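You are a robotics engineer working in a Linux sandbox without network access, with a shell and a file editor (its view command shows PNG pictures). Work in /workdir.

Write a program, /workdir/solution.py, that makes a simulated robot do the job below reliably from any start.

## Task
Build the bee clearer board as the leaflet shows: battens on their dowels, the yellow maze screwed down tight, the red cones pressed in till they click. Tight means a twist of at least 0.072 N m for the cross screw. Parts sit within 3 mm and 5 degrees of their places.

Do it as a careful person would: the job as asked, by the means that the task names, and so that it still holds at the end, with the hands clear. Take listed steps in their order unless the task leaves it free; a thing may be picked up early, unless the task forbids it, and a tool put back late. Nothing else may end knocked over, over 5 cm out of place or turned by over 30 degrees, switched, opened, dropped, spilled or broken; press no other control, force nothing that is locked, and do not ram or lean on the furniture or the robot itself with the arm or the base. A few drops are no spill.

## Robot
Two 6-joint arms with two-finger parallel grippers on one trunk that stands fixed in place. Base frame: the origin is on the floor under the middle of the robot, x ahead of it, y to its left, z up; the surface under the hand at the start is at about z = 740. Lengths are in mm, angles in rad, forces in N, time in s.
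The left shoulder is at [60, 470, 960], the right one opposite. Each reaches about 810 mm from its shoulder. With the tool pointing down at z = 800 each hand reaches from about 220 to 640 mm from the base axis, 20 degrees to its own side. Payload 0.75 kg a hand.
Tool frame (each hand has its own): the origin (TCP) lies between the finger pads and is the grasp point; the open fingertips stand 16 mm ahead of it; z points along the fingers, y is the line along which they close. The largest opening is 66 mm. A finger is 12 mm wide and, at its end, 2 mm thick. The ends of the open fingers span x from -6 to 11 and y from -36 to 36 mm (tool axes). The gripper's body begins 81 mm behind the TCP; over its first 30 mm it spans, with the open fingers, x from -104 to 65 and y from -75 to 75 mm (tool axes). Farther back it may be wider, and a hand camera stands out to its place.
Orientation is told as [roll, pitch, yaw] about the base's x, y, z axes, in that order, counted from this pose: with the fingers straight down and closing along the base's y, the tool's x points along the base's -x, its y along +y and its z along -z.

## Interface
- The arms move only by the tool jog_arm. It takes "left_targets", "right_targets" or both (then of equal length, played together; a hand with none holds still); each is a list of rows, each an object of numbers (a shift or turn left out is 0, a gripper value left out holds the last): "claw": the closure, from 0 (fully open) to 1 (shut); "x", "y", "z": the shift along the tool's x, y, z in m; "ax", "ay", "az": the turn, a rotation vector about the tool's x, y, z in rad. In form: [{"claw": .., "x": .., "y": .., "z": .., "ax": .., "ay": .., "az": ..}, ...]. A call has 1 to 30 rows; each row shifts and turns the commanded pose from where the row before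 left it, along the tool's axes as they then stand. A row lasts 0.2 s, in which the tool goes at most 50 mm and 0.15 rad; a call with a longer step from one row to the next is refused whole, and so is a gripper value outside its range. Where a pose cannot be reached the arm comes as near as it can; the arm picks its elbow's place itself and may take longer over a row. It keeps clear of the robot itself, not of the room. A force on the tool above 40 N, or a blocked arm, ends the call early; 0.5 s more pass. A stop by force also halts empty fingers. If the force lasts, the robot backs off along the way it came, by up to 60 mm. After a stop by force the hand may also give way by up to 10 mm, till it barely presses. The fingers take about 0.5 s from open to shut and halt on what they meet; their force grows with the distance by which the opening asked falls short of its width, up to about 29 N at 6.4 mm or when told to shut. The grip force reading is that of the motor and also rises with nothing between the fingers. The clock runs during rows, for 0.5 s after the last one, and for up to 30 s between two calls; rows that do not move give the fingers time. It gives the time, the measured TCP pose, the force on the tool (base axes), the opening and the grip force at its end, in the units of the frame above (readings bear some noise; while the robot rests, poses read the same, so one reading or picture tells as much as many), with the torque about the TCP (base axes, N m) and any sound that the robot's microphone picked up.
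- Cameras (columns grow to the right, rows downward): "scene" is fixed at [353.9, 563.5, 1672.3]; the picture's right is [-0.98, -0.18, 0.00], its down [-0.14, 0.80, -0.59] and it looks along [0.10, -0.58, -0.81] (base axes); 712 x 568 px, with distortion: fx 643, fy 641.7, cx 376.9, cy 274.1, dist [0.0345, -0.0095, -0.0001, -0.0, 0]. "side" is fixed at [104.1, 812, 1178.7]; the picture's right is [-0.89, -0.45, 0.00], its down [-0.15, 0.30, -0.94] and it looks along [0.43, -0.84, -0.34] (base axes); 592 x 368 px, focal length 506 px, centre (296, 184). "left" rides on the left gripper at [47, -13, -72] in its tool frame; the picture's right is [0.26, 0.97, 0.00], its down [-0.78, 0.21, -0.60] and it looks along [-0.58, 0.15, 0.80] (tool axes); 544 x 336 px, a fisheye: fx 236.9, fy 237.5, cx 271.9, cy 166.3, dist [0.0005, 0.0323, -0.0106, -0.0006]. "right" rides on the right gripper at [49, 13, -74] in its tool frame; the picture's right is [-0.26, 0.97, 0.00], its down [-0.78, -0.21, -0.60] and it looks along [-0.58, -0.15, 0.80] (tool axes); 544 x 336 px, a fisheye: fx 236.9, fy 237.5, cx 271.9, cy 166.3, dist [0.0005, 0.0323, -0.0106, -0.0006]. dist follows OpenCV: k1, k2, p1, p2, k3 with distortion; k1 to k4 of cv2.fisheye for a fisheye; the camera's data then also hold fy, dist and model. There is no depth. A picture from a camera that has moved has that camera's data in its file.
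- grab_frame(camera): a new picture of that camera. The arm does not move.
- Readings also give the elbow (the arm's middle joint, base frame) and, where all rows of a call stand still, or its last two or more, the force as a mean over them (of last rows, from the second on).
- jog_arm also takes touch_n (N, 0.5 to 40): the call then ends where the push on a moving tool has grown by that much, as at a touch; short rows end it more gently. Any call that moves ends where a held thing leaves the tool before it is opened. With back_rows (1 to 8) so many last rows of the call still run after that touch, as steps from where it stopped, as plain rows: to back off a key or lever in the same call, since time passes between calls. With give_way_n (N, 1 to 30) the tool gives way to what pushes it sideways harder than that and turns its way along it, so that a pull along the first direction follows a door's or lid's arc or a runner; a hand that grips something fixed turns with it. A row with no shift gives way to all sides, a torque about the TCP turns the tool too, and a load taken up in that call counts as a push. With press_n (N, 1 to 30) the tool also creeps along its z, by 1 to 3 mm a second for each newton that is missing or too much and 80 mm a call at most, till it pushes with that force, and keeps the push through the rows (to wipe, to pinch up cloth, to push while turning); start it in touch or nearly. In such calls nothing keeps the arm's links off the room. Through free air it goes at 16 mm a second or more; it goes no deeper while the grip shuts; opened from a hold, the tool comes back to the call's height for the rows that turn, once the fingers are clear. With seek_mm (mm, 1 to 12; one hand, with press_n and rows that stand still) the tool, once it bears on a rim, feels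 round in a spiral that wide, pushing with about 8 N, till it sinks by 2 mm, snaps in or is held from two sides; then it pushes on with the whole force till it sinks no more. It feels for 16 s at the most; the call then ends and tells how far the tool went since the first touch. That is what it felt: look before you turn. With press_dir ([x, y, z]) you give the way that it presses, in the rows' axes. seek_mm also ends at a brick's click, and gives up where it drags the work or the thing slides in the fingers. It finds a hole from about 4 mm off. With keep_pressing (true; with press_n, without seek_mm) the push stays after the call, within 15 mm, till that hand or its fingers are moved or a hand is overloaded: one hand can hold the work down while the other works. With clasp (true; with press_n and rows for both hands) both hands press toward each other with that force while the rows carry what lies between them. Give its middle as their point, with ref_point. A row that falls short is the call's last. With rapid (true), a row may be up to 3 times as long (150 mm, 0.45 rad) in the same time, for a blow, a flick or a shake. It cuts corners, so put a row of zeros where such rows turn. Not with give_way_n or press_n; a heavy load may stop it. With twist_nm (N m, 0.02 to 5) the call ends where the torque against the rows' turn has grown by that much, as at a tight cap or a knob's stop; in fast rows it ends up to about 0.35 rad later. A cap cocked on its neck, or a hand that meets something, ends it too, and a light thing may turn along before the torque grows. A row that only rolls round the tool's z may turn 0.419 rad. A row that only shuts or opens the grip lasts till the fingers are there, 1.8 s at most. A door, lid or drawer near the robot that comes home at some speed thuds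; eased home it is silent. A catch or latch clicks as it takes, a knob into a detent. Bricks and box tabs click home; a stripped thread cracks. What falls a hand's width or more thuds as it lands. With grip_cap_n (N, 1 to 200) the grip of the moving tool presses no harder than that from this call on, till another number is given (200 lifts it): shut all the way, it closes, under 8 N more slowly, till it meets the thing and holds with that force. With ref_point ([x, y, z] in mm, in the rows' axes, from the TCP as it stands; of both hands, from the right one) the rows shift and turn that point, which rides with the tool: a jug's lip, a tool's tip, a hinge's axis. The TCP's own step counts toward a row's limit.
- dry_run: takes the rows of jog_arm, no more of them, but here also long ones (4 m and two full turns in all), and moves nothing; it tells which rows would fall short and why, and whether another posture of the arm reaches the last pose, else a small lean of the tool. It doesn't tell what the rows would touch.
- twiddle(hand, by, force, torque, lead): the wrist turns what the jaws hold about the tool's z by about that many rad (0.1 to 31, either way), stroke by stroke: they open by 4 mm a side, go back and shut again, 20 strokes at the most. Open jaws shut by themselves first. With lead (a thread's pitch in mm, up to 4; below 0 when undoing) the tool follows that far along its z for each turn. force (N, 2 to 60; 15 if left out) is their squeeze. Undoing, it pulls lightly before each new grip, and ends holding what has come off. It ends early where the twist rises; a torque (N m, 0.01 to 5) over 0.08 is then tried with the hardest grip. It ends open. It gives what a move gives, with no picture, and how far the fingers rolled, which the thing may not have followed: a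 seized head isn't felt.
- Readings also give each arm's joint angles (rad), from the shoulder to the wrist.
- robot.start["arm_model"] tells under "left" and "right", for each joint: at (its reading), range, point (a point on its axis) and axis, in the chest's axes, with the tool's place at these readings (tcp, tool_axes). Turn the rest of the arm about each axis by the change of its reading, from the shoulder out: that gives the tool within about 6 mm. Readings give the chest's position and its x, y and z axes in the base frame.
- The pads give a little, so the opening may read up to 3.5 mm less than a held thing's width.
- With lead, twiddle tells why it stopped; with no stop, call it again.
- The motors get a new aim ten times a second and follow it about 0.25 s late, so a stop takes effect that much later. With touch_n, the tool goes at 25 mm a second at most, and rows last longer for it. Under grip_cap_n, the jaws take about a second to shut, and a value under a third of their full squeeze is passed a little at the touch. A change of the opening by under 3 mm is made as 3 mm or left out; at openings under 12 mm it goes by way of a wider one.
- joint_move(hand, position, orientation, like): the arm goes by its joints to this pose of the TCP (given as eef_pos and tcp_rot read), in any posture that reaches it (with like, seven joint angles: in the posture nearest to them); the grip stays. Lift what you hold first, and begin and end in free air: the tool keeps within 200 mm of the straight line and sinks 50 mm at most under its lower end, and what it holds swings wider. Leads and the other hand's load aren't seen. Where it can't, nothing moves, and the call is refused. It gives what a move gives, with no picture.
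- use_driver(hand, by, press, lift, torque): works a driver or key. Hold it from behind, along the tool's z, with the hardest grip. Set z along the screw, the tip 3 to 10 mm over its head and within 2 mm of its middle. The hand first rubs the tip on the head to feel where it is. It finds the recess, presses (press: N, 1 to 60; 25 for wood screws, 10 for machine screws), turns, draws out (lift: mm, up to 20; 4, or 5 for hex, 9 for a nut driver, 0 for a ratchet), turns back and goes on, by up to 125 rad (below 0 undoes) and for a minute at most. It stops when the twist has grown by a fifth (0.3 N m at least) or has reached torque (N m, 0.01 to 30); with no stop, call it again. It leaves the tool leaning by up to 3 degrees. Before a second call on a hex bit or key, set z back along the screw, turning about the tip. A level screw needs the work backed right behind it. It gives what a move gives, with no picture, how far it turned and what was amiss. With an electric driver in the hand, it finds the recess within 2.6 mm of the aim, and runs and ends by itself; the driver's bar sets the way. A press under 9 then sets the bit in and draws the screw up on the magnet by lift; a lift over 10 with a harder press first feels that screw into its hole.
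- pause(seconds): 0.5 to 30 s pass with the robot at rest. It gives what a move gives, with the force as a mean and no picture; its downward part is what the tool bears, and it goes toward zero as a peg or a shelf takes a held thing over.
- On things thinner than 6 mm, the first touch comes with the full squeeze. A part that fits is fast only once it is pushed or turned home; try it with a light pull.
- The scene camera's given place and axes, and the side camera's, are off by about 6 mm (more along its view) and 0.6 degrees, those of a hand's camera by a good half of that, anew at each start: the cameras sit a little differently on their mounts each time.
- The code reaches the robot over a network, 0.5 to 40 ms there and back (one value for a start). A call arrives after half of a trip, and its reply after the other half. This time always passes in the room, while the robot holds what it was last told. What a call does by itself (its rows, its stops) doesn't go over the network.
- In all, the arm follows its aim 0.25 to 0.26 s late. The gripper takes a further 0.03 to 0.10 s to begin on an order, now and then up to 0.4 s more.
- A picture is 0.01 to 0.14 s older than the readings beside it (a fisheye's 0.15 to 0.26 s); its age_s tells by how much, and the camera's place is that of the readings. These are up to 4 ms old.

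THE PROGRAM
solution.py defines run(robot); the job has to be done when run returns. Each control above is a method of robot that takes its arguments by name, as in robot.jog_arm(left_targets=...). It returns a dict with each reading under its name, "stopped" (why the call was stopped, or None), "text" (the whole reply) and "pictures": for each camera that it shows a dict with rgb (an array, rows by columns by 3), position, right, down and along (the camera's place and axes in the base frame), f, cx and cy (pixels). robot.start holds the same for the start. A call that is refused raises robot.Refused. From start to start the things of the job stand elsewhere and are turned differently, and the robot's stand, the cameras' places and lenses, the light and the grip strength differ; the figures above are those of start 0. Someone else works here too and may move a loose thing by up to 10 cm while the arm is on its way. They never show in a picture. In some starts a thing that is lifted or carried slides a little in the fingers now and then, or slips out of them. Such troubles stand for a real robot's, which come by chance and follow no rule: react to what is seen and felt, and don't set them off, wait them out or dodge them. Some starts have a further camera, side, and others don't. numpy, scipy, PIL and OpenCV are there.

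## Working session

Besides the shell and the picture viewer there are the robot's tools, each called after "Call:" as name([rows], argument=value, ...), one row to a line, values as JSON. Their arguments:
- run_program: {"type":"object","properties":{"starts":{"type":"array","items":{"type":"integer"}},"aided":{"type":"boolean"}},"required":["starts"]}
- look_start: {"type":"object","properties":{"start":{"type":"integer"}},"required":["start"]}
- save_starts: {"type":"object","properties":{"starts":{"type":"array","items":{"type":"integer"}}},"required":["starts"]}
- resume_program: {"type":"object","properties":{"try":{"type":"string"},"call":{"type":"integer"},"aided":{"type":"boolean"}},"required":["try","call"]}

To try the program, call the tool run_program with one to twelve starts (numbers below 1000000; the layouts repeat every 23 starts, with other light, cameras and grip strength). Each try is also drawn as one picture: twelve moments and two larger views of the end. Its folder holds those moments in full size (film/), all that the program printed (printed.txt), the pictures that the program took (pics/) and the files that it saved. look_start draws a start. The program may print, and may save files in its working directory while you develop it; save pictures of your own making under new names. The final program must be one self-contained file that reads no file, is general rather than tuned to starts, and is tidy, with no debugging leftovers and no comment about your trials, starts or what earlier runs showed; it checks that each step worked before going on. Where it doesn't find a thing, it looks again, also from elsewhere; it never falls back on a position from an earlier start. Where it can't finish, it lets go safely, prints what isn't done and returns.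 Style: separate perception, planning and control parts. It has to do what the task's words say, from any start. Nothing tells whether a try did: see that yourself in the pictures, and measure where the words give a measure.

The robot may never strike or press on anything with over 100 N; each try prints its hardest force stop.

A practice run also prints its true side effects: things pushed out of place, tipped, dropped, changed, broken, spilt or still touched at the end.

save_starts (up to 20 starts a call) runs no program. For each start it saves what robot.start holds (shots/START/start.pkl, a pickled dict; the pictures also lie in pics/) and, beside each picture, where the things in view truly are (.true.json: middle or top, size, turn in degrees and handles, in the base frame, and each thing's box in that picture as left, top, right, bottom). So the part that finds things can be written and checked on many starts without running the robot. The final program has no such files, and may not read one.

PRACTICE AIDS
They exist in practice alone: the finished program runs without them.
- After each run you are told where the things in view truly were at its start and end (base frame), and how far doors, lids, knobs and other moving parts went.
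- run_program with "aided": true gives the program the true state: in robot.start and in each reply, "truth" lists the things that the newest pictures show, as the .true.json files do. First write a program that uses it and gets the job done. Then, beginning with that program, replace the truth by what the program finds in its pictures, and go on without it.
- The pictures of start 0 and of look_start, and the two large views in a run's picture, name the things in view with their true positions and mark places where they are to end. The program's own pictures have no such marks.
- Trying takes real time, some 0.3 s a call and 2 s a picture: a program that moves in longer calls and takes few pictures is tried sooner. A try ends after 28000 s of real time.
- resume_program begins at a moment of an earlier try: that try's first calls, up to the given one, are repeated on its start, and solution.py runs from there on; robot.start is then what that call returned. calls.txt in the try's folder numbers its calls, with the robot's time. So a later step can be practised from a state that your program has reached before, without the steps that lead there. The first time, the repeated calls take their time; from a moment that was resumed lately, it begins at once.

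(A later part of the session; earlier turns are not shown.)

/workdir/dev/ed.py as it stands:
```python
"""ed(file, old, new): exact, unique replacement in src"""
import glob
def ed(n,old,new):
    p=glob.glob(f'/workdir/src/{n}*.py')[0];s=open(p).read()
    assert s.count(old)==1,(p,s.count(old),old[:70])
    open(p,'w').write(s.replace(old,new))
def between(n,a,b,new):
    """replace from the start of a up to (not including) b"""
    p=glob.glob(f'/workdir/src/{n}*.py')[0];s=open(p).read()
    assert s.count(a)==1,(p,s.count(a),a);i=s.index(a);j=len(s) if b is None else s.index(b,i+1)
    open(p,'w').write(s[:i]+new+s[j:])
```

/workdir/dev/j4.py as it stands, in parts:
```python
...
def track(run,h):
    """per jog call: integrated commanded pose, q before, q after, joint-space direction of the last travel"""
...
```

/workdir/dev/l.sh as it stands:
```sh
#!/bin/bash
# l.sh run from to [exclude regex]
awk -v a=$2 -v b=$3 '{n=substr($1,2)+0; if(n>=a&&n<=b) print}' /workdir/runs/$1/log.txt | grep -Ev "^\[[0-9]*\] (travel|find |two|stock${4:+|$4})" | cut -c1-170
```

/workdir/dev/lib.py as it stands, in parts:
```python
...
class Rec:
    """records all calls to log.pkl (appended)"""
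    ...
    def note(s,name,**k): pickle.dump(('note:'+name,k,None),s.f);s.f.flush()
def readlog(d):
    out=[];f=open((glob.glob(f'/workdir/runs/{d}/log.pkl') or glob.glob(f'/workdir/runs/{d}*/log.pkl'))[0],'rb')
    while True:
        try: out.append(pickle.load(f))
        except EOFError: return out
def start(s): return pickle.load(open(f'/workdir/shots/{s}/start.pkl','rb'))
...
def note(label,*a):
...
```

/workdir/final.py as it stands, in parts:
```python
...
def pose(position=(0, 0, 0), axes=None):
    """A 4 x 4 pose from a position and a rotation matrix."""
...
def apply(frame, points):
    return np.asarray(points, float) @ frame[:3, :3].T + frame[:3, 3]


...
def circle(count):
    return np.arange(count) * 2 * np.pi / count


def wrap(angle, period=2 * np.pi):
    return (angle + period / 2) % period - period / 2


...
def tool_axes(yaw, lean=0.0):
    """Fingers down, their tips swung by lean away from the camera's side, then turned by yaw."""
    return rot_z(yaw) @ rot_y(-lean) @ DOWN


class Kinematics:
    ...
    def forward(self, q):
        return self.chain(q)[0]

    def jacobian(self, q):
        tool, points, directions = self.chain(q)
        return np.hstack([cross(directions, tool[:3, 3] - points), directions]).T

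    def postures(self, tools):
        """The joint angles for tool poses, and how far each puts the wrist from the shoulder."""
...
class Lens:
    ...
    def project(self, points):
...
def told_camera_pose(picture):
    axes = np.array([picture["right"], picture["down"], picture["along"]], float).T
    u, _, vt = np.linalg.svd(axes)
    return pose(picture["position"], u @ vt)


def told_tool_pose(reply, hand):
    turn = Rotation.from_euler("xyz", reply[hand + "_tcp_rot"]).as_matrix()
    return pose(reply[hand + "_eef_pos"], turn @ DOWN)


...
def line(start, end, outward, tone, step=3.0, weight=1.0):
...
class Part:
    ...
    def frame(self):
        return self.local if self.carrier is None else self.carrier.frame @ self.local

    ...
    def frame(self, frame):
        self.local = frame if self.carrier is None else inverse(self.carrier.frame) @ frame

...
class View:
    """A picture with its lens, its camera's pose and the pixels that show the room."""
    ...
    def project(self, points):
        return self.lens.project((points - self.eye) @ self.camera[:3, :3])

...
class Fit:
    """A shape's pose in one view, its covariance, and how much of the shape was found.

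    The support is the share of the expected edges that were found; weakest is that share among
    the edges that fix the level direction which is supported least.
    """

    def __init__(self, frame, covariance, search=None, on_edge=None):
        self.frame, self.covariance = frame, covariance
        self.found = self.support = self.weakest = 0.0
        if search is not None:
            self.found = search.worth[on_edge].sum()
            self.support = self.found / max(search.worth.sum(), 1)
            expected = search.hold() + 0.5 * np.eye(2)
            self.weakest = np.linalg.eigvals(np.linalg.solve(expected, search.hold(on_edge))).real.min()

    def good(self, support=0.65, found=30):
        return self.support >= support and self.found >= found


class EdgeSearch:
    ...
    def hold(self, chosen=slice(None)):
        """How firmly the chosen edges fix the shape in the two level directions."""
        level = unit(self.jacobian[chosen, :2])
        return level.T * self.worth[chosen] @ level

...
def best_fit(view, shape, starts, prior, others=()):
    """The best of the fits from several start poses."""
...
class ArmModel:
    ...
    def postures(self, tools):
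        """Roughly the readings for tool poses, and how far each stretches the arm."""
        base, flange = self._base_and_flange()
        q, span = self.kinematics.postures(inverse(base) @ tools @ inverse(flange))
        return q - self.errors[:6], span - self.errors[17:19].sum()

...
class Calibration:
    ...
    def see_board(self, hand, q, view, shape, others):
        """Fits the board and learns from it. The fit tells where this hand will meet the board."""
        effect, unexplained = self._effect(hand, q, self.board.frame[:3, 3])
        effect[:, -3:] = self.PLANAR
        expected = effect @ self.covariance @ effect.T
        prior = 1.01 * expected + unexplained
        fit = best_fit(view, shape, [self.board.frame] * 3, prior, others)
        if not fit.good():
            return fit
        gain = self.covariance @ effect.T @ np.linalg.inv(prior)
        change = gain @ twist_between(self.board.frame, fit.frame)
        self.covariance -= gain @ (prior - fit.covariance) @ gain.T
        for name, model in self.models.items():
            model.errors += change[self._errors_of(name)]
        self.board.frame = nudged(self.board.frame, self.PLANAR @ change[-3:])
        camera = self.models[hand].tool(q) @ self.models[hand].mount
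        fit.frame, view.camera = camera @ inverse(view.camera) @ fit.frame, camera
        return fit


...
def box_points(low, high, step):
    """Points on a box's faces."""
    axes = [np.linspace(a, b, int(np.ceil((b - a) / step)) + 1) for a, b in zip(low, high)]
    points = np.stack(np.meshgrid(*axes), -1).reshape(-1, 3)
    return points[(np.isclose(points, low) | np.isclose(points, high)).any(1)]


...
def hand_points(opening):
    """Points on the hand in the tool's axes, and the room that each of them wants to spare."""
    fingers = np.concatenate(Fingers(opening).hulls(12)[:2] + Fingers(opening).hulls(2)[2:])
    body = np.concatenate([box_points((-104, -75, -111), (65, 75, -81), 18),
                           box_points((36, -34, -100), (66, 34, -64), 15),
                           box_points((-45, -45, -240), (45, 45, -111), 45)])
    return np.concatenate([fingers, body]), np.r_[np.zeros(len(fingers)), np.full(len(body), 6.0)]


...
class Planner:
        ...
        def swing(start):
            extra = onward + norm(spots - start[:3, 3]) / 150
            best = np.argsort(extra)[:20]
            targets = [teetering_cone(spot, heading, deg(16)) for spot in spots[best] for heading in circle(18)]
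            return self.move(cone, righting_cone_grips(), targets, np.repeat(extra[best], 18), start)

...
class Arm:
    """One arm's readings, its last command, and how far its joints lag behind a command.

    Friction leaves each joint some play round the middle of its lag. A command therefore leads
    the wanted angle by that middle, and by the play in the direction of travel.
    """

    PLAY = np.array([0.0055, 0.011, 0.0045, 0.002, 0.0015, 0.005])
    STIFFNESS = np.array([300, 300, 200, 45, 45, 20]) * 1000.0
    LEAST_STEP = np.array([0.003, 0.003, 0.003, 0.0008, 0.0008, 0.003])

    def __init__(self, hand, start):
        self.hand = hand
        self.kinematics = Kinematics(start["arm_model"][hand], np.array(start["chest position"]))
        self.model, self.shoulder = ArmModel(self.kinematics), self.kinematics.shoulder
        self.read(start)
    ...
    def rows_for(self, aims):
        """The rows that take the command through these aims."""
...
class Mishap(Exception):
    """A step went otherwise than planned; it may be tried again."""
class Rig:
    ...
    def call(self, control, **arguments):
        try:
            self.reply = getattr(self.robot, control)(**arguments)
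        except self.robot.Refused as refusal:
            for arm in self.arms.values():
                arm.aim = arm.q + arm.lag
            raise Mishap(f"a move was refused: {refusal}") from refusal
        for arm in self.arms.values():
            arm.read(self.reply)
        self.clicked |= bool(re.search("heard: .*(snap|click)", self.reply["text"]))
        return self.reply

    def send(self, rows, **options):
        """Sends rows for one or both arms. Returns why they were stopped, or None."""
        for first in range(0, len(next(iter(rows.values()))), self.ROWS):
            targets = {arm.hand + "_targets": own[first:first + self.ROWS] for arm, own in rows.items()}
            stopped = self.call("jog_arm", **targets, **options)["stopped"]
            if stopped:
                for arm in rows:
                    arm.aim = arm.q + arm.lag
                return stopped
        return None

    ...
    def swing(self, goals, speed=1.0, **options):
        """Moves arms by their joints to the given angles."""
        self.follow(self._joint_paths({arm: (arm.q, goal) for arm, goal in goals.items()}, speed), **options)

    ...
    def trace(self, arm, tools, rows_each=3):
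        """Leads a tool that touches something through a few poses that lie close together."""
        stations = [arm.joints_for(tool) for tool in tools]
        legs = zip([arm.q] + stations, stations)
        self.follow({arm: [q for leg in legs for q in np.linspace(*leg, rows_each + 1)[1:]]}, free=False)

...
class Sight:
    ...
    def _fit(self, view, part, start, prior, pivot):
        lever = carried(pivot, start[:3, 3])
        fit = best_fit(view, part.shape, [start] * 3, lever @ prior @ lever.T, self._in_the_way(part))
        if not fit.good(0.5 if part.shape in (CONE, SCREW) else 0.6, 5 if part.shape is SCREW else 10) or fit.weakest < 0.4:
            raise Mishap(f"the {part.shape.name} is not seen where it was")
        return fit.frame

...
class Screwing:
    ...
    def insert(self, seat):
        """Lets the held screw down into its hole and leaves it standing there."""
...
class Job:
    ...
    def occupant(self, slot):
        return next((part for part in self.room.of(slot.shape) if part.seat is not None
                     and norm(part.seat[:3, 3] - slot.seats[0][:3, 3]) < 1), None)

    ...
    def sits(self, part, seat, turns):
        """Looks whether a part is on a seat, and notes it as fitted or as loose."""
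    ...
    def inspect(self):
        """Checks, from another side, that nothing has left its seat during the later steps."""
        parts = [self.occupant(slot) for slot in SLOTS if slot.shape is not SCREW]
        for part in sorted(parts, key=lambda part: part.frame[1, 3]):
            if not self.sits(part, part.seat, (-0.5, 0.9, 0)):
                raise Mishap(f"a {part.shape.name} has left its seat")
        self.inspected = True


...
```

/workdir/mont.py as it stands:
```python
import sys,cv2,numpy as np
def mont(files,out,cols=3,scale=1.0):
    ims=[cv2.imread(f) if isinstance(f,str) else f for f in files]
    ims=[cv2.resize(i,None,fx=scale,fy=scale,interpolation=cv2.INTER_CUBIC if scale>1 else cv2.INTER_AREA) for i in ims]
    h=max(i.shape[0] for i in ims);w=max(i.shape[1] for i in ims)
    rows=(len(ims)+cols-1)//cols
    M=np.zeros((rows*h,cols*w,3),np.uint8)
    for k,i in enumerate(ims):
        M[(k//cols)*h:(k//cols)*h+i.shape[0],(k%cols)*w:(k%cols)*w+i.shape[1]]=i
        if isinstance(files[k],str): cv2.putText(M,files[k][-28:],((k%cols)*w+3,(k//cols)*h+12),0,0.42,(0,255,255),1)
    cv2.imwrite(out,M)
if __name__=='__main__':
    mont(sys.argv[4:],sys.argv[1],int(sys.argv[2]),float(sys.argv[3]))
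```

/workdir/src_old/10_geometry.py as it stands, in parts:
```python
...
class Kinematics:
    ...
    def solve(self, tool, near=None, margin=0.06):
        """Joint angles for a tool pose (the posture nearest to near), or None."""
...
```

```bash
cd /workdir && cat > dev/j5.py <<'EOF'
from j4 import *
np.set_printoptions(precision=0,suppress=True,linewidth=170)
K,o=track('038_start0','right')
s=[x for x in o if x['seg']==1]
for x in s[:75]:
    qc=K.postures(x['T'])[0]
    print(x['i'],len(x['Ts'])-1,'lag',(wrap(qc-x['q'])*1e3).round().astype(int),'dq',((x['q']-x['q0'])*1e3).round().astype(int),'z %.1f'%K.forward(x['q'])[2,3],x['f'])
EOF
python dev/j5.py
```

```text
333 4 lag [ 0 -1  2  0 -4  3] dq [ 0  0  0 -1  4 -3] z 777.8 [-1. -2.  0.]
334 4 lag [  0 -25   2  -1  -4   5] dq [  0 -12  -9   1  34  -4] z 786.7 [ 2.  1. -3.]
335 22 lag [  4 -17   2  -1   1   3] dq [    5   -17    17    -3   -20 -2046] z 791.3 [ 5.  6. -3.]
337 4 lag [-8 10  0  4 -6 10] dq [ -1  17 -12   0 -10   9] z 785.1 [-4. -4.  1.]
338 4 lag [ 4  9 -5  6  0  6] dq [ 1 14 -4 -1 -9  0] z 778.4 [-4. -6.  1.]
339 2 lag [-2 -4  3  7 -6  6] dq [ 0  0 -1  0  7  0] z 778.7 [-4. -3.  0.]
340 2 lag [-2 -4  2  9 -9  5] dq [0 0 0 1 0 1] z 778.9 [-0. -2.  0.]
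341 2 lag [-2 -4  1  2  1  6] dq [  0   0   0   9 -12  -1] z 779.1 [ 2.  2. -0.]
342 4 lag [-2 -4  1  2 -2  6] dq [0 0 0 0 0 0] z 779.1 [1. 1. 1.]
343 3 lag [ 1 -3  2  5 -2 16] dq [  -8    0    0   -3    0 1186] z 779.3 [ 2.  1. -1.]
344 4 lag [-2 -4  0  0  3  6] dq [ 0  0  2  3 -6  0] z 778.9 [3. 4. 0.]
345 3 lag [ -2  -4   0   1  -4 -10] dq [    0     0     0    -1     7 -1170] z 778.7 [0. 0. 0.]
346 4 lag [ 7  9 -5  2  8 -1] dq [  5   0   0  -8  -2 -14] z 778.6 [-1. -1.  1.]
347 2 lag [ 7 -4  1  3  2  6] dq [1 0 0 0 5 0] z 778.6 [ 3.  1. -1.]
348 2 lag [ 0 -4  1  6  4  1] dq [ 0  0  0  7 -2 -7] z 778.6 [ 2.  2. -1.]
349 2 lag [ 0 -4  2  7  0  5] dq [0 0 0 0 7 1] z 778.8 [-0. -0.  0.]
350 4 lag [-1 -4  1  4 -6  6] dq [0 0 0 0 7 0] z 778.8 [2. 3. 0.]
351 3 lag [-1 -4  2  4  1 14] dq [  -4    0    0    0   -8 1188] z 778.7 [2. 2. 1.]
352 4 lag [ 0 -3  2  1 -1  3] dq [0 0 0 3 1 2] z 779.0 [2. 2. 1.]
353 4 lag [  0 -16  -7   1  11   6] dq [  0 -22   0   3  18   0] z 791.0 [ 4.  4. -2.]
354 14 lag [  5 -16   0   3   0  -5] dq [    5    -7     9   -13    10 -1181] z 791.9 [ 4.  4. -2.]
356 4 lag [-6  9  5  5 -7  1] dq [ -1  15   3   0 -29 -10] z 782.9 [-0. -0.  2.]
357 2 lag [ 7  8 -6  5 -4 13] dq [ 0 12 -8  0 -4  2] z 778.5 [-5. -4.  1.]
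358 2 lag [-1 -3 -2  5 -1  4] dq [ 0  0  0  8  2 -1] z 778.7 [-1. -0. -1.]
359 2 lag [-1 -3 -2  0  0  5] dq [ 0  0  0  0  0 -2] z 778.8 [1. 1. 0.]
360 2 lag [-1 -3 -2 -1  1  3] dq [0 0 0 0 0 0] z 778.8 [ 1.  0. -1.]
361 4 lag [-1 -3 -2  1 -1  3] dq [0 0 0 0 0 0] z 778.9 [-1.  1.  0.]
362 3 lag [ 0 -3 -2  2  1 24] dq [  -5    0    0    0   -2 1175] z 779.0 [-2. -2.  0.]
363 4 lag [-1 -4  0 -2 -1  5] dq [ 0  1 -1  3  1 -2] z 779.1 [ 0. -1. -0.]
364 3 lag [-1 -4  0 -1 -1 -6] dq [    0     0     0    -1    -1 -1155] z 779.1 [ 0.  1. -0.]
365 4 lag [ 6 -3  5  1  3 -2] dq [  6   0   0 -11  -3 -11] z 779.1 [2. 0. 0.]
366 2 lag [-1 -3  6  2 -4  4] dq [ 0  0  0  6  7 -1] z 779.0 [-2. -1.  0.]
367 2 lag [-1 -3  1 -2  2  3] dq [ 0  0  0 -1 -2  0] z 779.0 [ 2.  3. -0.]
368 2 lag [-1 -3 -1  1  4  3] dq [0 0 2 0 0 0] z 778.7 [ 1.  2. -0.]
369 4 lag [-1 -3  1 -1  0  4] dq [0 0 0 1 2 0] z 778.7 [0. 1. 0.]
370 3 lag [-2 -3  1  3  2 17] dq [  -3    0    0   -4   -1 1182] z 778.7 [1. 2. 0.]
371 4 lag [-1 -3  1  0 -1  7] dq [ 0  0  0  0  3 -4] z 778.7 [-0. -0. -1.]
372 4 lag [ -1 -18  -7   0   3   4] dq [  0 -21   0   0  28   0] z 789.7 [ 3.  3. -3.]
373 14 lag [  6 -17  -2   3   2   2] dq [    1    -9    13    -3   -12 -1183] z 790.9 [ 4.  4. -2.]
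375 4 lag [ 1  6 -4  6 -5 11] dq [  0  20  -9  -1 -15   2] z 782.5 [-5. -5.  1.]
376 2 lag [  8  10 -10   2   1  10] dq [ 1  6 -2  7 -8  3] z 779.6 [-4. -5.  1.]
377 2 lag [ 0 -6 -1 -1  0  3] dq [ 0  1 -1  9  3 -8] z 779.8 [-0. -0. -1.]
378 2 lag [ 0 -5 -2  1  4  7] dq [ 0  0  0 -9 -5  0] z 779.8 [3. 4. 0.]
379 2 lag [ 0 -5 -4 -2  6 14] dq [ 0 -1  1  7  0  1] z 779.8 [ 3.  3. -1.]
380 4 lag [ 0 -5 -3  0  2  8] dq [ 1  0  0 -1  1  0] z 779.8 [3. 3. 0.]
381 3 lag [-2 -5 -2  4 -4  9] dq [  -2    0    0   -4    7 1195] z 779.7 [2. 0. 2.]
382 4 lag [ 0 -5 -3  0  0  9] dq [ 0  0  0 -1  4 -1] z 779.9 [-1. -2. -1.]
383 3 lag [ 0 -5 -3  1 -1 -7] dq [    0     0     0    -1     1 -1172] z 779.9 [-2. -2. -1.]
384 4 lag [  7  10 -10  -2   8   1] dq [  2   1   0  -4 -14 -14] z 779.5 [-2. -2.  2.]
385 2 lag [ 0 -5 -3  7  5  2] dq [ 0  0  0 -1  5 -4] z 779.5 [ 0. -0. -1.]
386 2 lag [ 0 -5 -3  2  3  9] dq [ 0  0  0  8  0 -2] z 779.6 [ 1. -1. -1.]
387 2 lag [ 0 -5 -3  0  4  8] dq [ 0  0  0 -3 -1  0] z 779.7 [ 2.  4. -1.]
388 4 lag [ 0 -5 -3  2  4  6] dq [0 0 0 0 0 1] z 779.7 [ 2.  3. -1.]
389 3 lag [-2 -5 -2  6  2 20] dq [  -2    0    0   -4    2 1182] z 779.6 [ 0. -0.  1.]
390 4 lag [ 0 -5 -3  3  3  1] dq [ 0  0  0 -1  0  6] z 779.6 [ 3.  3. -0.]
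391 4 lag [  1 -21  -9   2   2   7] dq [  0 -18  -2   0  29   0] z 789.7 [ 0.  0. -3.]
392 14 lag [  7 -18  -4   1   5   2] dq [    0   -10    12     6   -10 -1188] z 791.8 [ 3.  5. -3.]
394 4 lag [  0  14 -14  -1   3   5] dq [  1  14  -5  -5 -16  -3] z 785.6 [-2. -4.  2.]
395 4 lag [  7  13 -16  -1   5  11] dq [  0  16 -10   6   0   7] z 779.6 [-4. -6.  1.]
396 2 lag [ 1 -2 -8 -1  1  0] dq [ 0  0  0 -2  3 -1] z 779.6 [-2. -2. -0.]
397 2 lag [ 1 -3 -7  2 -2  4] dq [ 0  0 -2  2  2 -6] z 779.8 [ 1.  1. -1.]
398 2 lag [ 1 12 -9  3  4  8] dq [  0   0   0  -2 -11   0] z 779.7 [-2. -3.  2.]
399 4 lag [-1  0 -7  3 -3  7] dq [ 2  0 -2 -3  6  1] z 780.2 [-3. -3. -0.]
400 3 lag [-1  1 -8  6  1 17] dq [  -4    0    1   -2   -5 1186] z 779.9 [-0.  0.  1.]
401 4 lag [ 1  0 -7  3  3  0] dq [ 0  0 -1 -2  0  9] z 780.1 [ 1.  0. -1.]
402 3 lag [ 1  0 -9 -1  3 -4] dq [    0     0     2     4     0 -1187] z 779.9 [ 1.  0. -2.]
403 2 lag [  5  13 -10   6   3   4] dq [ 5  2  0 -1  6 -5] z 778.7 [-2. -4.  1.]
404 4 lag [ 1 -2 -6  1  0 10] dq [-1  2 -3 -1  3 -2] z 778.4 [2. 1. 1.]
405 3 lag [-1 -1 -5  4  4 23] dq [  -2    0    0   -3   -4 1183] z 778.6 [2. 2. 0.]
406 4 lag [ 1  0 -9  2  3  1] dq [ 0  0  0 -2  0  7] z 778.6 [-0.  0. -1.]
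407 4 lag [  0 -17 -15   1   4  10] dq [  0 -18  -2  -1  28  -2] z 788.9 [ 1. -0. -3.]
408 9 lag [ -5 -16  -5   2   8   6] dq [   0  -12   14   10  -14 -588] z 791.3 [ 5.  6. -2.]
410 4 lag [ -4  14 -18  -1   3  14] dq [ -4  16  -2   1 -11   3] z 783.3 [-5. -5.  2.]
411 5 lag [  2 -17 -13   4   4   4] dq [ -1 -56 -21  -4  83   5] z 819.6 [ 2.  3. -3.]
412 24 lag [ -5 -12  -1  -6   6   9] dq [ -198  -287   577     6  -307 -2500] z 810.0 [ 4.  4. -2.]
```

```bash
cd /workdir && cat > dev/j6.py <<'EOF'
from j4 import *
np.set_printoptions(precision=1,suppress=True,linewidth=170)
ims=[]
for run,h in (('038_start0','right'),('038_start3','left')):
    K,o=track(run,h);L=readlog(run)
    lag=np.array([wrap(K.postures(x['T'])[0]-x['q']) for x in o])*1e3
    tau=np.array([K.jacobian(x['q']).T@np.r_[L[x['i']][2][h+'_force'],1000*np.array(L[x['i']][2][h+'_ft_torque'])] for x in o])/1e3
    small=np.array([np.abs(b['q']-a['q'])[:5].max()<0.04 and a['seg']==b['seg'] for a,b in zip(o,o[1:])])
    dl,dt=np.diff(lag,axis=0)[small],np.diff(tau,axis=0)[small]
    k=(dl*dt).sum(0)/(dl*dl).sum(0)
    print(run,h,small.sum(),'K',1e3*k,'sd dlag',dl.std(0),'resid',(dl-dt/k).std(0)/2**.5, 'tau sd',tau.std(0))
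    im=np.full((6*110,700,3),255,np.uint8)
    for j in range(6):
        for v in (-20,0,20): cv2.line(im,(0,55+110*j-int(v*1.7)),(700,55+110*j-int(v*1.7)),(200,200,200) if v else (120,120,120))
        for i in range(len(o)):
            cv2.circle(im,(int(i*700/len(o)),int(55+110*j-np.clip((lag[i,j]-tau[i,j]/k[j])*1.7,-54,54))),1,[(0,0,255),(255,0,0),(0,150,0)][o[i]['seg']%3],-1)
    ims.append(im)
mont(ims,'v/a.png',2)
EOF
python dev/j6.py
```

```text
038_start0 right 408 K [ -22.7  -60.7 -138.1   -4.5  -57.8   -4.8] sd dlag [4.6 9.5 5.  3.8 4.8 8.8] resid [11.2 10.1  4.6 24.1  8.1  8.2] tau sd [0.3 0.9 0.9 0.1 0.6 0. ]
038_start3 left 248 K [ -40.1  -41.8 -117.8   -7.9  -62.6   -6.8] sd dlag [4.3 9.9 5.6 3.2 4.7 8.6] resid [ 7.8 16.2  7.1 16.3  9.7  5.8] tau sd [0.4 1.  1.1 0.1 0.7 0.1]
```

View /workdir/v/a.png

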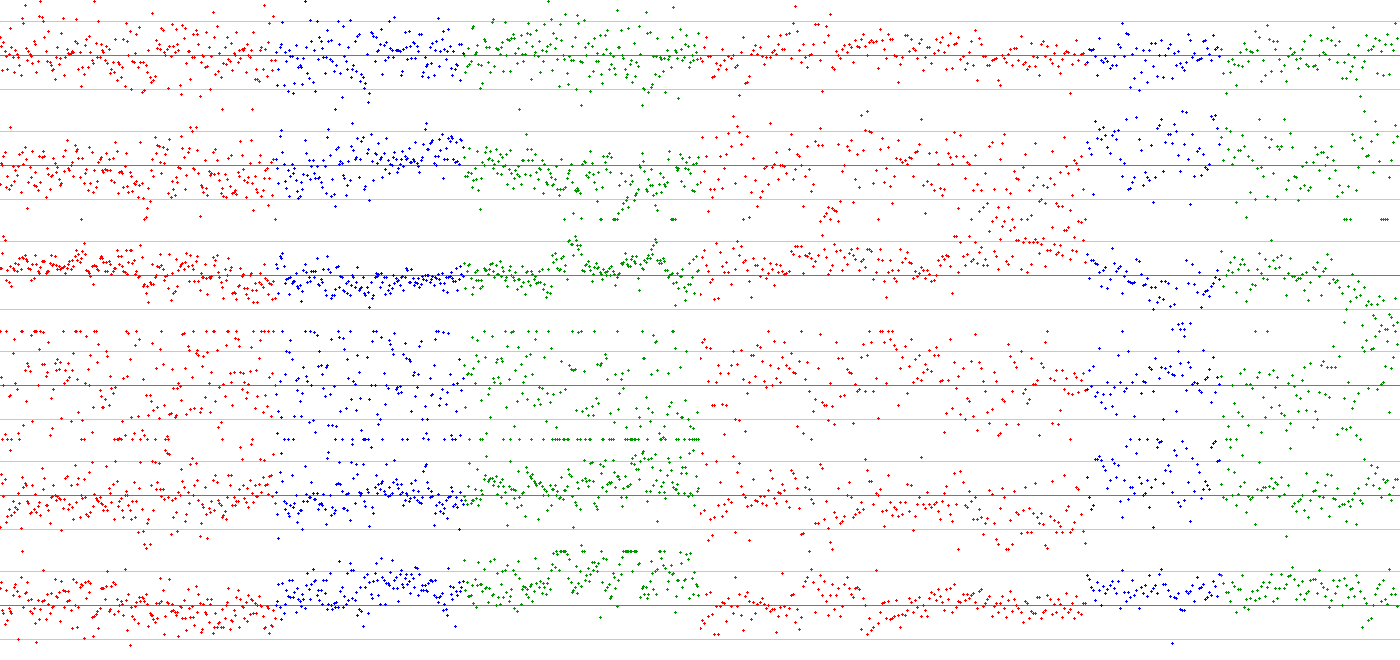

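```bash
cd /workdir && cat > dev/j7.py <<'EOF'
from j4 import *
np.set_printoptions(precision=2,suppress=True,linewidth=170)
for run,h in (('038_start0','right'),('038_start3','left')):
    K,o=track(run,h);L=readlog(run)
    lag=np.array([wrap(K.postures(x['T'])[0]-x['q']) for x in o])
    W=np.array([np.r_[L[x['i']][2][h+'_force'],L[x['i']][2][h+'_ft_torque']] for x in o])
    small=np.array([np.abs(b['q']-a['q'])[:5].max()<0.04 and a['seg']==b['seg'] for a,b in zip(o,o[1:])])
    dl,dW=np.diff(lag,axis=0)[small],np.diff(W,axis=0)[small];J=np.array([K.jacobian(x['q']) for x in o[1:]])[small];J[:,:3]/=1000
    for name,M in [('inv',np.linalg.inv(J).transpose(0,2,1)[:,:3]),('pos',np.linalg.pinv(J[:,:3]).transpose(0,2,1))]+[('dls%g'%l,(np.linalg.solve(J@J.transpose(0,2,1)+l*l*np.eye(6),J))[:,:3]) for l in (0.03,0.1,0.2)]:
        A=(M*dl[:,None,:]).reshape(-1,6);c=np.linalg.lstsq(A,dW[:,:3].ravel(),rcond=None)[0]
        print(run,name,c,'sd',dW[:,:3].std(0),'res',(dW[:,:3].ravel()-A@c).reshape(-1,3).std(0))
    M=np.linalg.inv(J).transpose(0,2,1)[:,3:];A=(M*dl[:,None,:]).reshape(-1,6);c=np.linalg.lstsq(A,dW[:,3:].ravel(),rcond=None)[0]
    print('  torque',c,dW[:,3:].std(0),(dW[:,3:].ravel()-A@c).reshape(-1,3).std(0))
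EOF
python dev/j7.py
```

```text
038_start0 inv [-22.33 -84.23 -60.49   7.17  51.14  -5.58] sd [2.95 2.35 2.84] res [1.83 1.58 2.06]
038_start0 pos [ -24.07 -102.03 -174.14  -33.82 -166.82   -0.  ] sd [2.95 2.35 2.84] res [1.76 1.47 1.79]
038_start0 dls0.03 [-22.65 -87.9  -63.68   6.9   50.52  -5.58] sd [2.95 2.35 2.84] res [1.86 1.58 2.03]
038_start0 dls0.1 [ -25.83 -114.64  -92.15    2.52   41.59   -5.74] sd [2.95 2.35 2.84] res [2.   1.63 1.89]
038_start0 dls0.2 [ -35.33 -164.92 -171.9   -28.59   14.57   -7.62] sd [2.95 2.35 2.84] res [2.18 1.74 1.8 ]
  torque [ 1.79  3.7  -2.56  0.05 -1.27 -1.81] [0.09 0.09 0.07] [0.09 0.09 0.06]
038_start3 inv [-32.8  -68.49 -61.76   5.13 120.55 -11.19] sd [3.17 3.6  2.09] res [1.87 2.18 1.83]
038_start3 pos [ -51.87 -110.71 -202.13  -41.06 -197.63   -0.  ] sd [3.17 3.6  2.09] res [2.08 2.37 1.76]
038_start3 dls0.03 [-33.   -73.16 -65.72   5.21 125.2  -11.47] sd [3.17 3.6  2.09] res [1.88 2.2  1.84]
038_start3 dls0.1 [ -35.8  -106.71  -99.51    7.03  138.96  -13.32] sd [3.17 3.6  2.09] res [2.07 2.44 1.85]
038_start3 dls0.2 [ -45.4  -150.62 -192.9    12.97   97.01  -17.9 ] sd [3.17 3.6  2.09] res [2.44 2.89 1.64]
  torque [-1.72  1.13 -3.5   1.33  0.84 -3.62] [0.08 0.08 0.08] [0.08 0.08 0.06]
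```

```bash
cd /workdir && cat > dev/h1.py <<'EOF'
from lib import *
ims=[]
for s in range(40):
    st=start(s)
    if 'side' not in st['pictures']: continue
    for cam in ('side','scene'):
        p=st['pictures'][cam];v=View(p,told_camera_pose(p));T=told_tool_pose(st,'left')
        c=v.project(apply(T,(-10,0,-75)));k=4 if cam=='side' else 4
        M=np.float32([[k,0,220-k*c[0]],[0,k,220-k*c[1]]]);im=cv2.warpAffine(p['rgb'][:,:,::-1],M,(440,440),flags=cv2.INTER_CUBIC)
        for z in (-81,):
            P=v.project(apply(T,[(-104,-75,z),(65,-75,z),(65,75,z),(-104,75,z)]));cv2.polylines(im,[np.int32(P*k+M[:,2])],True,(0,255,0))
        ims.append(im)
    if len(ims)>=6: break
mont(ims[0::2]+ims[1::2],'v/a.png',3)
EOF
python dev/h1.py
```

```text
(no output)
```

View /workdir/v/a.png

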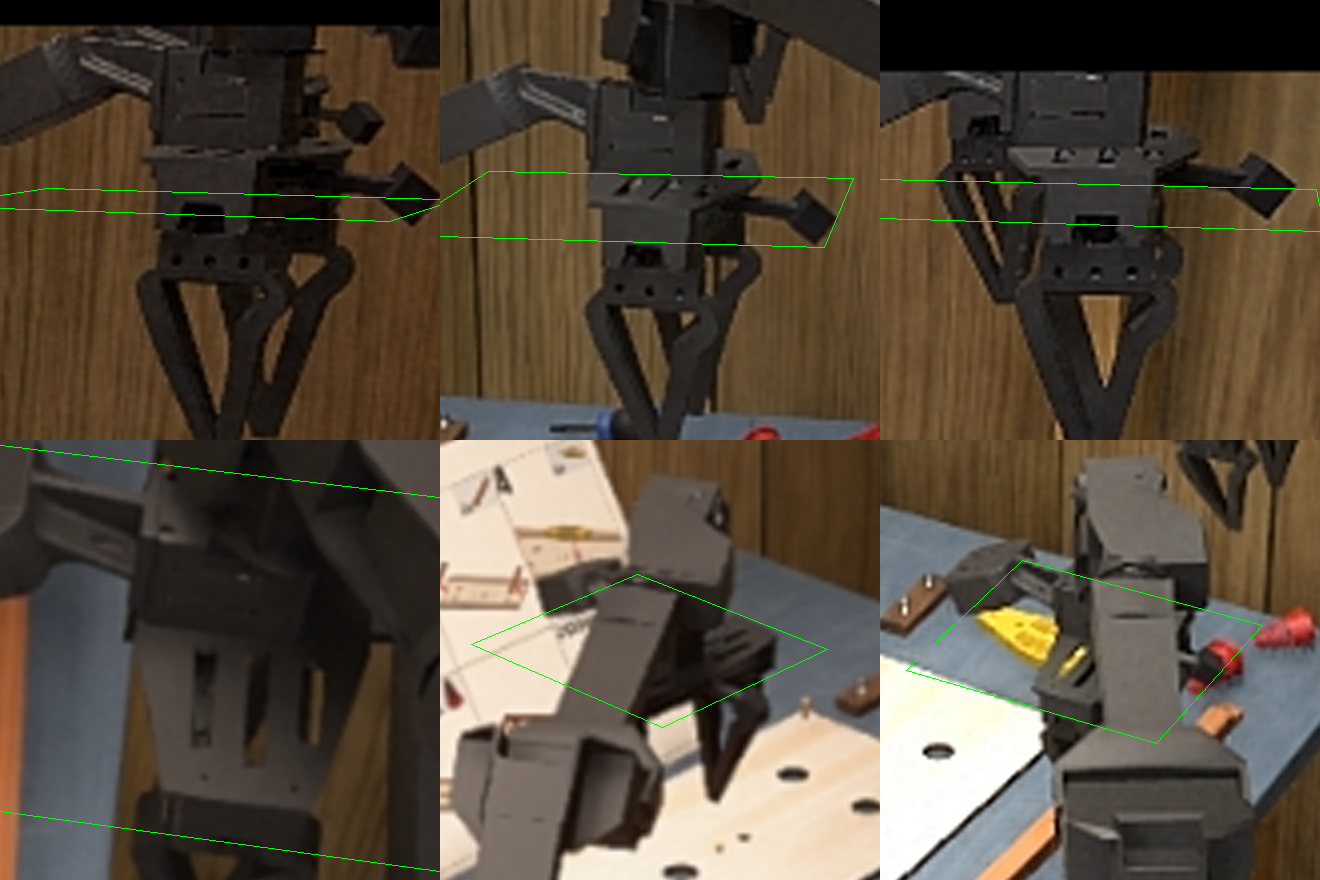

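```bash
cd /workdir && cat dev/dry.py && cd dev && python - <<'EOF'
from ed import *
ed('50','''    body = np.concatenate([box_points((-104, -75, -111), (65, 75, -81), 18),
                           box_points((36, -34, -100), (66, 34, -64), 15),
                           box_points((-45, -45, -240), (45, 45, -111), 45)])''',
'''    body = np.concatenate([box_points((-32, -75, -111), (32, 75, -81), 18),
                           box_points((-104, -26, -140), (-32, 26, -81), 18),
                           box_points((32, -28, -96), (65, 28, -60), 15),
                           box_points((-40, -40, -240), (40, 40, -111), 40)])''')
# fit.missed
ed('30','''    The support is the share of the expected edges that were found; weakest is that share among
    the edges that fix the level direction which is supported least.
''','''    The support is the share of the expected edges that were found. Of the edges that fix a level
    direction, weakest is the least share that was found and missed the greatest that was not.
''')
ed('30','self.found = self.support = self.weakest = 0.0','self.found, self.support, self.weakest, self.missed = 0.0, 0.0, 0.0, 1.0')
ed('30','''            expected = search.hold() + 0.5 * np.eye(2)
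            self.weakest = np.linalg.eigvals(np.linalg.solve(expected, search.hold(on_edge))).real.min()
''','''            shares = np.linalg.inv(search.hold() + 0.5 * np.eye(2))
            self.weakest = np.linalg.eigvals(shares @ search.hold(on_edge)).real.min()
            self.missed = np.linalg.eigvals(shares @ search.hold(~on_edge)).real.max()
''')
ed('65','''        if not fit.good(0.5 if part.shape in (CONE, SCREW) else 0.6, 5 if part.shape is SCREW else 10) or fit.weakest < 0.4:
''','''        least = (0.5, 5) if part.shape is SCREW else (0.5, 10) if part.shape is CONE else (0.6, 10)
        if not fit.good(*least) or fit.missed > 0.58:
''')
ed('35','''        fit = best_fit(view, shape, [self.board.frame] * 3, prior, others)
        if not fit.good():
''','''        vague = np.trace(prior[:3, :3]) > 15 ** 2
        fit = best_fit(view, shape, [self.board.frame] * (10 if vague else 3), prior, others)
        if not fit.good(0.8 if vague else 0.65):
''')
ed('90','''        parts = [self.occupant(slot) for slot in SLOTS if slot.shape is not SCREW]
        for part in sorted(parts, key=lambda part: part.frame[1, 3]):
            if not self.sits(part, part.seat, (-0.5, 0.9, 0)):
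                raise Mishap(f"a {part.shape.name} has left its seat")
''','''        for part in [self.occupant(slot) for slot in SLOTS if slot.shape is SHORT]:
            if not self.sits(part, part.seat, (-0.5, 0.9, 0)):
                raise Mishap("a short batten has left its seat")
''')
ed('90','"""Checks, from another side, that nothing has left its seat during the later steps."""','"""Checks that the short battens, which lie loose on top, have stayed down during the later steps."""')
ed('60','''                for arm in rows:
                    arm.aim = arm.q + arm.lag
                return stopped''','''                for arm in rows:
                    arm.aim, arm.lag = arm.q, np.zeros(6)
                return stopped''')
ed('60','''            for arm in self.arms.values():
                arm.aim = arm.q + arm.lag
            raise Mishap(f"a move was refused''','''            raise Mishap(f"a move was refused''')
ed('60','PLAY = np.array([0.0055, 0.011, 0.0045, 0.002, 0.0015, 0.005])','PLAY = np.array([0.0052, 0.0128, 0.006, 0.002, 0.0015, 0.0055])')
EOF
cd /workdir; grep -n "board" runs/038_start21/log.txt | head -20 | cut -c1-150; grep -h "board #" runs/038_start{0,3,4}/log.txt | awk '{print $4}' | sort -n | awk '{a[NR]=$1}END{print a[1],a[int(NR*.02)+1],a[int(NR*.1)],a[int(NR/2)],NR}'; for s in 0 3 4; do grep "board #" runs/038_start$s/log.txt | head -12 | awk '{printf "%s ",$4}'; echo; done
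```

```text
"""dry run of the planner on saved rooms"""
from lib import *
import lib
from lay import things
cv2.setNumThreads(1)
class FakeRobot:
    def __init__(s,st): s.start=st
class FH:
    def __init__(s,j): s.j=j;s.hold=None
    def take(s,p,g):
        for a,gr in g.items(): a.joints_for(p.frame@gr.tool);a.joints_for(raised(p.frame@gr.tool,38))
        s.p=p;s.g=g;p.ride(None)
    def put_down(s,f):
        for a,gr in s.g.items(): a.joints_for(f@gr.tool);a.joints_for(raised(f@gr.tool,38))
        s.p.frame=at_rest(s.p.shape,f)
        if resting_height(f[:3,3],s.j.board)>TABLE: s.p.ride(s.j.board)
    def pull_board(s,b,g,place): s.j.board.frame=place
    def let_go(s): raise SystemError
    def make_room_for(s,a): pass
def fit(s,part,seat):
    for a,gr in s.hands.g.items(): a.joints_for(s.board.frame@seat@gr.tool)
    part.carrier=s.board;part.seat=part.local=seat
Job.fit=fit;Job.inspect=lambda s:setattr(s,'inspected',True);Screwing.drive=lambda s,sc:None
def room_for(s):
    j=Job(FakeRobot(start(s)));j.hands=FH(j);j.surveyed=True;r=j.room
    if os.path.exists(f'/tmp/w/x{s}.ck'):
        x=undump(f'/tmp/w/x{s}.ck');j.board.frame=x.board.frame;r.front,r.right=x.room.front,x.room.right;r.things+=[j.board]+[t for t in x.room.things if t is not x.board]
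    else:
        T={}
        for k in (s,s+23):
            if k<40:
                os.chdir('/workdir')
                for t in things(k): T[(t['name'],round(t['centre'][0]/9),round(t['centre'][1]/9))]=t
                break
        T=list(T.values());b=[t for t in T if t['name']=='clearer board'][0];bx,by=b['centre'][:2]
        j.board.frame=flat_pose(bx,by,749,deg(b['yaw'])%np.pi);r.things.append(j.board);r.front=min(t['centre'][0] for t in T if t['name']=='long batten')-32;r.right=by-470
        for t in T:
            sh={'long batten':LONG,'short batten':SHORT,'escape maze':MAZE}.get(t['name']);c=t['centre']
            if sh: r.things.append(Part(sh,flat_pose(*c[:2],740,deg(t['yaw']))))
            if t['name']=='escape cone': r.things.append(Part(CONE,lying_cone(np.array([c[0],c[1],740.]),deg(t['yaw']))))
            if 'driver' in t['name']: r.things.append(Part(Lump((-30,-19,0),(30,19,36)),flat_pose(*c[:2],740,deg(t['yaw']))))
        r.things+=[Part(BLOCK,flat_pose(bx+114,by-345,740,np.pi/2)),Part(Lump((-105,-70,0),(105,70,36)),flat_pose(bx,460,740,0)),Part(Lump((0,-210,0),(300,210,270)),flat_pose(bx+130,by,740,0))]
    blk=r.of(BLOCK)[0];r.things+=[Part(SCREW,pose(at),blk) for at in ScrewBlock.SCREWS]
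    return j
def dry(s):
    j=room_for(s);out=[]
    def note(l,*a):
        if l=='two': out.append('%s'%('None' if a[1] is None else '%.0f'%a[1]))
        if l=='place': out.append('P(%d,%d)%.0f'%(*a[0],a[1]))
        if l=='WORK' and a[0]!=note.last: out.append('|'+''.join(w[0] for w in a[0].split()));note.last=a[0]
        if l=='fit': out.append('F%s%.0f'%(a[0][0],a[1]))
        if l=='shift': out.append('%s>%s%.0f%s'%(a[0][0],a[1][0],a[2],'^' if 5<a[4]<30 else ''))
    note.last=None;lib.note=note;lib.checkpoint=lambda j:None;t0=time.time()
    try:
        for k in range(60):
            if not j.step(): break
        else: out.append('LOOP')
    except Mishap as m: out.append('!! %s'%m)
    print(s,'%.0fs'%(time.time()-t0),' '.join(out)[:700],flush=True);j.rig.robot=None;return j
def top(room,sc=0.36):
    im=np.full((int(700*sc),int(1300*sc),3),255,np.uint8);P=lambda p:np.rint(np.c_[(600-p[:,1]),(860-p[:,0])]*sc).astype(np.int32)
    for t in room.things:
        if t.shape is CONE: pts=np.concatenate([ring(z*EZ,r,1,RED)[:,0] for z,r in ((-6,12.4),(0,18),(46,4.7))])
        else: pts=outline_points(t.shape)
        cv2.polylines(im,[cv2.convexHull(P(apply(t.frame,pts)))],True,(0,0,255) if t.shape is CONE else (255,0,255) if isinstance(t.shape,Lump) else (0,110,0))
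    cv2.polylines(im,[P(np.array([[860,room.right],[room.front,room.right],[room.front,600]]))],False,(255,155,0));cv2.rectangle(im,(0,0),(im.shape[1]-1,im.shape[0]-1),0)
    return im
if __name__=='__main__':
    ims=[]
    for s in (list(map(int,sys.argv[1:])) or [1,21,3,4,5,7,10,12,16,19,25,22,0,6,8,9,11,13,14,15,17,18,20]):
        j=dry(s);dump(j,f'/tmp/w/j{s}.ck');im=top(j.room);cv2.putText(im,str(s),(5,20),0,0.7,0,2);ims.append(im)
    mont(ims,'/workdir/v/a.png',3)
6:[7] find board #1 0.32 84 w0.09 (-2.8 2.5 -1.6 -10.7 9.6 -14.8)
7:[7] find board #2 0.36 81 w0.13 (5.2 -15.5 -8.3 -3.4 2.9 -11.9)
8:[7] find board #3 0.26 56 w0.15 (4.7 -7.2 -37.3 17.9 15.8 -40.3)
9:[7] find board #4 0.38 89 w0.20 (14.3 -9.9 -40.5 18.0 1.6 -2.8)
10:[8] find board #5 0.39 70 w0.15 (-12.5 8.5 11.7 -0.9 -12.9 -16.6)
11:[8] find board #6 0.39 70 w0.16 (-12.6 9.1 21.2 13.0 -44.5 -5.4)
12:[8] find board #7 0.40 61 w0.24 (5.2 -19.5 -4.8 12.9 -5.8 33.4)
13:[8] find board #8 0.39 72 w0.18 (-14.1 -13.8 22.7 13.9 -42.7 -4.7)
16:[11] find board #9 0.99 147 w0.98 (-0.6 0.2 -4.3 25.1 -13.8 7.8)
18:[13] board #10 1.00 128 w0.99 (-0.1 -0.2 0.1 0.3 -0.3 -0.1)
20:[15] board #11 0.99 174 w0.97 (0.0 0.2 -0.2 0.6 0.1 0.1)
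22:[17] board #12 0.98 202 w0.97 (-0.0 0.1 -0.1 1.1 -0.0 -0.5)
24:[19] board #13 0.98 172 w0.96 (-0.1 0.2 -0.0 0.7 1.1 0.2)
26:[21] board #14 1.00 120 w0.99 (-0.1 -0.0 -0.1 -0.3 0.6 0.0)
28:[23] board #15 0.95 119 w0.87 (-0.1 0.0 0.1 0.1 -0.5 0.1)
30:[25] board #16 0.81 20 w0.52 (-0.9 -0.6 0.4 -1.0 0.0 -0.7)
31:[25] board #17 0.85 21 w0.60 (-1.1 -0.7 0.1 -0.2 -0.1 -1.7)
33:[27] board #18 1.00 53 w0.96 (-0.0 0.0 -0.2 0.3 0.3 0.0)
36:[30] board #19 0.75 102 w0.71 (3.3 -0.1 1.6 2.0 -1.6 -1.2)
38:[32] board #20 0.52 101 w0.31 (4.9 9.3 3.1 16.7 -18.3 15.2)
#1 0.00 0.84 0.96 244
#1 1.00 1.00 1.00 1.00 1.00 1.00 0.99 1.00 0.97 0.98 1.00 
#1 1.00 1.00 1.00 0.99 1.00 1.00 1.00 1.00 1.00 0.99 1.00 
#1 1.00 1.00 1.00 0.99 1.00 1.00 1.00 1.00 0.98 0.99 0.97 
```

```bash
cd /workdir && grep -n "MISHAP" runs/038_start3/log.txt; cat > dev/j8.py <<'EOF'
from j4 import *
run,h,a,b=sys.argv[1],sys.argv[2],int(sys.argv[3]),int(sys.argv[4])
K,o=track(run,h);L=readlog(run)
for x in o:
    if a<=x['i']<=b:
        qc=K.postures(x['T'])[0]
        print(x['i'],len(x['Ts'])-1,'lag',(wrap(qc-x['q'])*1e3).round().astype(int),'dq',((x['q']-x['q0'])*1e3).round().astype(int),'z %.1f'%K.forward(x['q'])[2,3],x['f'].round().astype(int),L[x['i']][2][h+'_gripper_width'])
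EOF
n=$(grep -m1 "MISHAP" runs/038_start3/log.txt | sed 's/^\[\([0-9]*\)\].*/\1/'); dev/l.sh 038_start3 $((n-22)) $n "board|maze|screw"; python dev/j8.py 038_start3 left $((n-14)) $n;  python dev/j8.py 038_start3 right $((n-14)) $n
```

```text
327:[488] MISHAP the fingers did not close on the screw
501:[788] MISHAP the cone cannot be taken where it lies
[466] proud -0.42
[469] shut 7.90 21.60
[470] stroke (0.6 -0.1 -0.4) 1.18 7.60 
[477] shut 7.90 22.10
[478] stroke (-0.5 -0.1 -1.2) 1.18 7.60 
[482] proud -0.42
[488] shut 0.00 17.40
[488] MISHAP the fingers did not close on the screw
474 2 lag [-7 -2 -2  3  0 10] dq [ 0  0 -1  0 -1  0] z 773.4 [-3  2  0] 17.5
475 2 lag [-8 -1 -4  2  3 10] dq [-2 -1  0  0  0  0] z 773.8 [-1  1  0] 17.5
476 2 lag [-2 -2 -2 -2  3 10] dq [ 0  0 -1  0  0  0] z 774.0 [ 1 -1  0] 17.5
477 4 lag [-2 -2 -4  1  3 10] dq [ 0  0  0  0 -1  0] z 773.9 [ 1 -1  0] 7.9
478 3 lag [ 0 -2 -3  3  6 24] dq [  -6    0    0   -2   -2 1181] z 773.8 [-2  0  1] 7.6
479 4 lag [-2 -2 -4  1  8 10] dq [ 0  0  1  0 -5  0] z 773.7 [ 3 -4 -1] 17.5
480 4 lag [ -1 -17 -12   1   6  10] dq [  0 -18  -2   0  26   0] z 784.2 [ 1  0 -2] 31.4
481 14 lag [  4 -15  -3   3   7   1] dq [    2   -10    12     4     0 -1182] z 786.5 [ 5 -7 -2] 31.4
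483 4 lag [-1 15 -3  1  9  5] dq [  0  11   3   0 -27  -7] z 779.4 [1 0 2] 17.5
484 4 lag [  7  20 -24   1  14  18] dq [ 0 10 -1  0  2  1] z 774.4 [-4  2  1] 17.5
485 2 lag [ -2  18 -23   2  15   9] dq [ 0  2  0  8 -1  0] z 773.3 [-3  4  1] 17.5
486 2 lag [ -1  15 -20  -3  12  10] dq [  0   6 -14   0   7  -2] z 773.7 [-4  6  2] 17.5
487 2 lag [ -1   4 -12   4   8   8] dq [ 0  0 -4 -8  7  0] z 774.9 [ 0 -1  0] 17.5
488 4 lag [ -3   4 -10   1   6   9] dq [ 1  0 -6  2  3 -1] z 776.4 [-1  2  0] 0.0
```

```bash
cd /workdir && cat > dev/j9.py <<'EOF'
from j4 import *
for run,h in (('038_start3','left'),('038_start3','right'),('038_start0','right'),('038_start0','left'),('038_start4','right')):
    K,o=track(run,h)
    R=[]
    for x in o:
        qc,span=K.postures(x['T']);l=wrap(qc-x['q'])*1e3;d=(x['q']-x['q0'])*1e3
        R.append((span,l[2],d[2],x['i'],x['seg']))
    R=np.array(R)
    print(run,h,'span@484',R[R[:,3]==484,0])
    for lo,hi in ((300,480),(480,540),(540,560),(560,575),(575,585),(585,606)):
        m=(R[:,0]>lo)&(R[:,0]<=hi);p=R[m&(R[:,2]>3),1];n=R[m&(R[:,2]<-3),1]
        if len(p)>2 and len(n)>2: print('  ',lo,hi,len(p),len(n),'+ %.0f±%.0f  - %.0f±%.0f'%(p.mean(),p.std(),n.mean(),n.std()))
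EOF
python dev/j9.py
```

```text
038_start3 left span@484 [550.25]
   300 480 26 16 + 1±13  - -1±10
   480 540 16 14 + 5±9  - -7±11
   540 560 28 39 + 8±11  - -2±12
038_start3 right span@484 []
   300 480 31 29 + 9±4  - 0±5
   480 540 27 38 + 8±6  - -0±5
   540 560 6 11 + 15±6  - 7±7
   560 575 8 10 + 12±5  - 8±7
038_start0 right span@484 []
   300 480 72 73 + 7±6  - -2±6
   480 540 21 21 + 2±5  - -2±6
   560 575 3 5 + -2±2  - -4±7
038_start0 left span@484 []
   300 480 22 17 + -1±7  - -7±8
   480 540 26 19 + 4±7  - -11±6
038_start4 right span@484 []
   300 480 29 24 + 9±4  - -2±4
   480 540 10 20 + 13±5  - -2±6
   540 560 30 34 + 3±6  - -7±9
```

```bash
cd /workdir && cat > solution.py <<'EOF'
import sys
sys.path.insert(0,'/workdir/dev')
from lib import *
def run(robot):
    rec=Rec(robot);rig=Rig(rec);arm=rig.arms['left'];K=arm.kinematics
    T=pose((420,70,860),tool_axes(-0.83));q0=K.postures(T)[0]
    rig.swing({arm:q0})
    def go(aim,n=1,hold=1):
        rig.send({arm:arm.rows_for(list(np.linspace(arm.aim,aim,n+1)[1:])+[aim]*hold)})
    def ramp(tag):
        for j,amp,step in ((2,0.02,0.004),):
            for d in list(np.arange(0,amp,step))+list(np.arange(amp,-amp,-step))+list(np.arange(-amp,0.001,step)):
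                go(q0+d*np.eye(6)[j])
        rec.note(tag)
    ramp('a')
    for k in range(10):
        go(q0+2.4*np.eye(6)[5],7);go(q0,7)
    rec.note('rolled')
    ramp('b')
    rng=np.random.default_rng(0)
    for k in range(12):
        go(q0+rng.normal(size=6)*[.1,.05,.1,.2,.2,.4]-0.1*np.eye(6)[1],14);go(q0,14)
    rec.note('moved')
    ramp('c')
    e=Rotation.from_matrix(T[:3,:3]@DOWN).as_euler('xyz')
    r=rig.call('joint_move',hand='left',position=list(map(float,T[:3,3])),orientation=list(map(float,e)));print(r['text'][:300]);arm.aim=q0
    rec.note('jm')
    ramp('d')
    for k in range(30):
        go(q0+rng.normal(size=6)*[.0,.02,.015,.0,.015,0],3)
    rec.note('rand')
EOF
```

```text
(no output)
```

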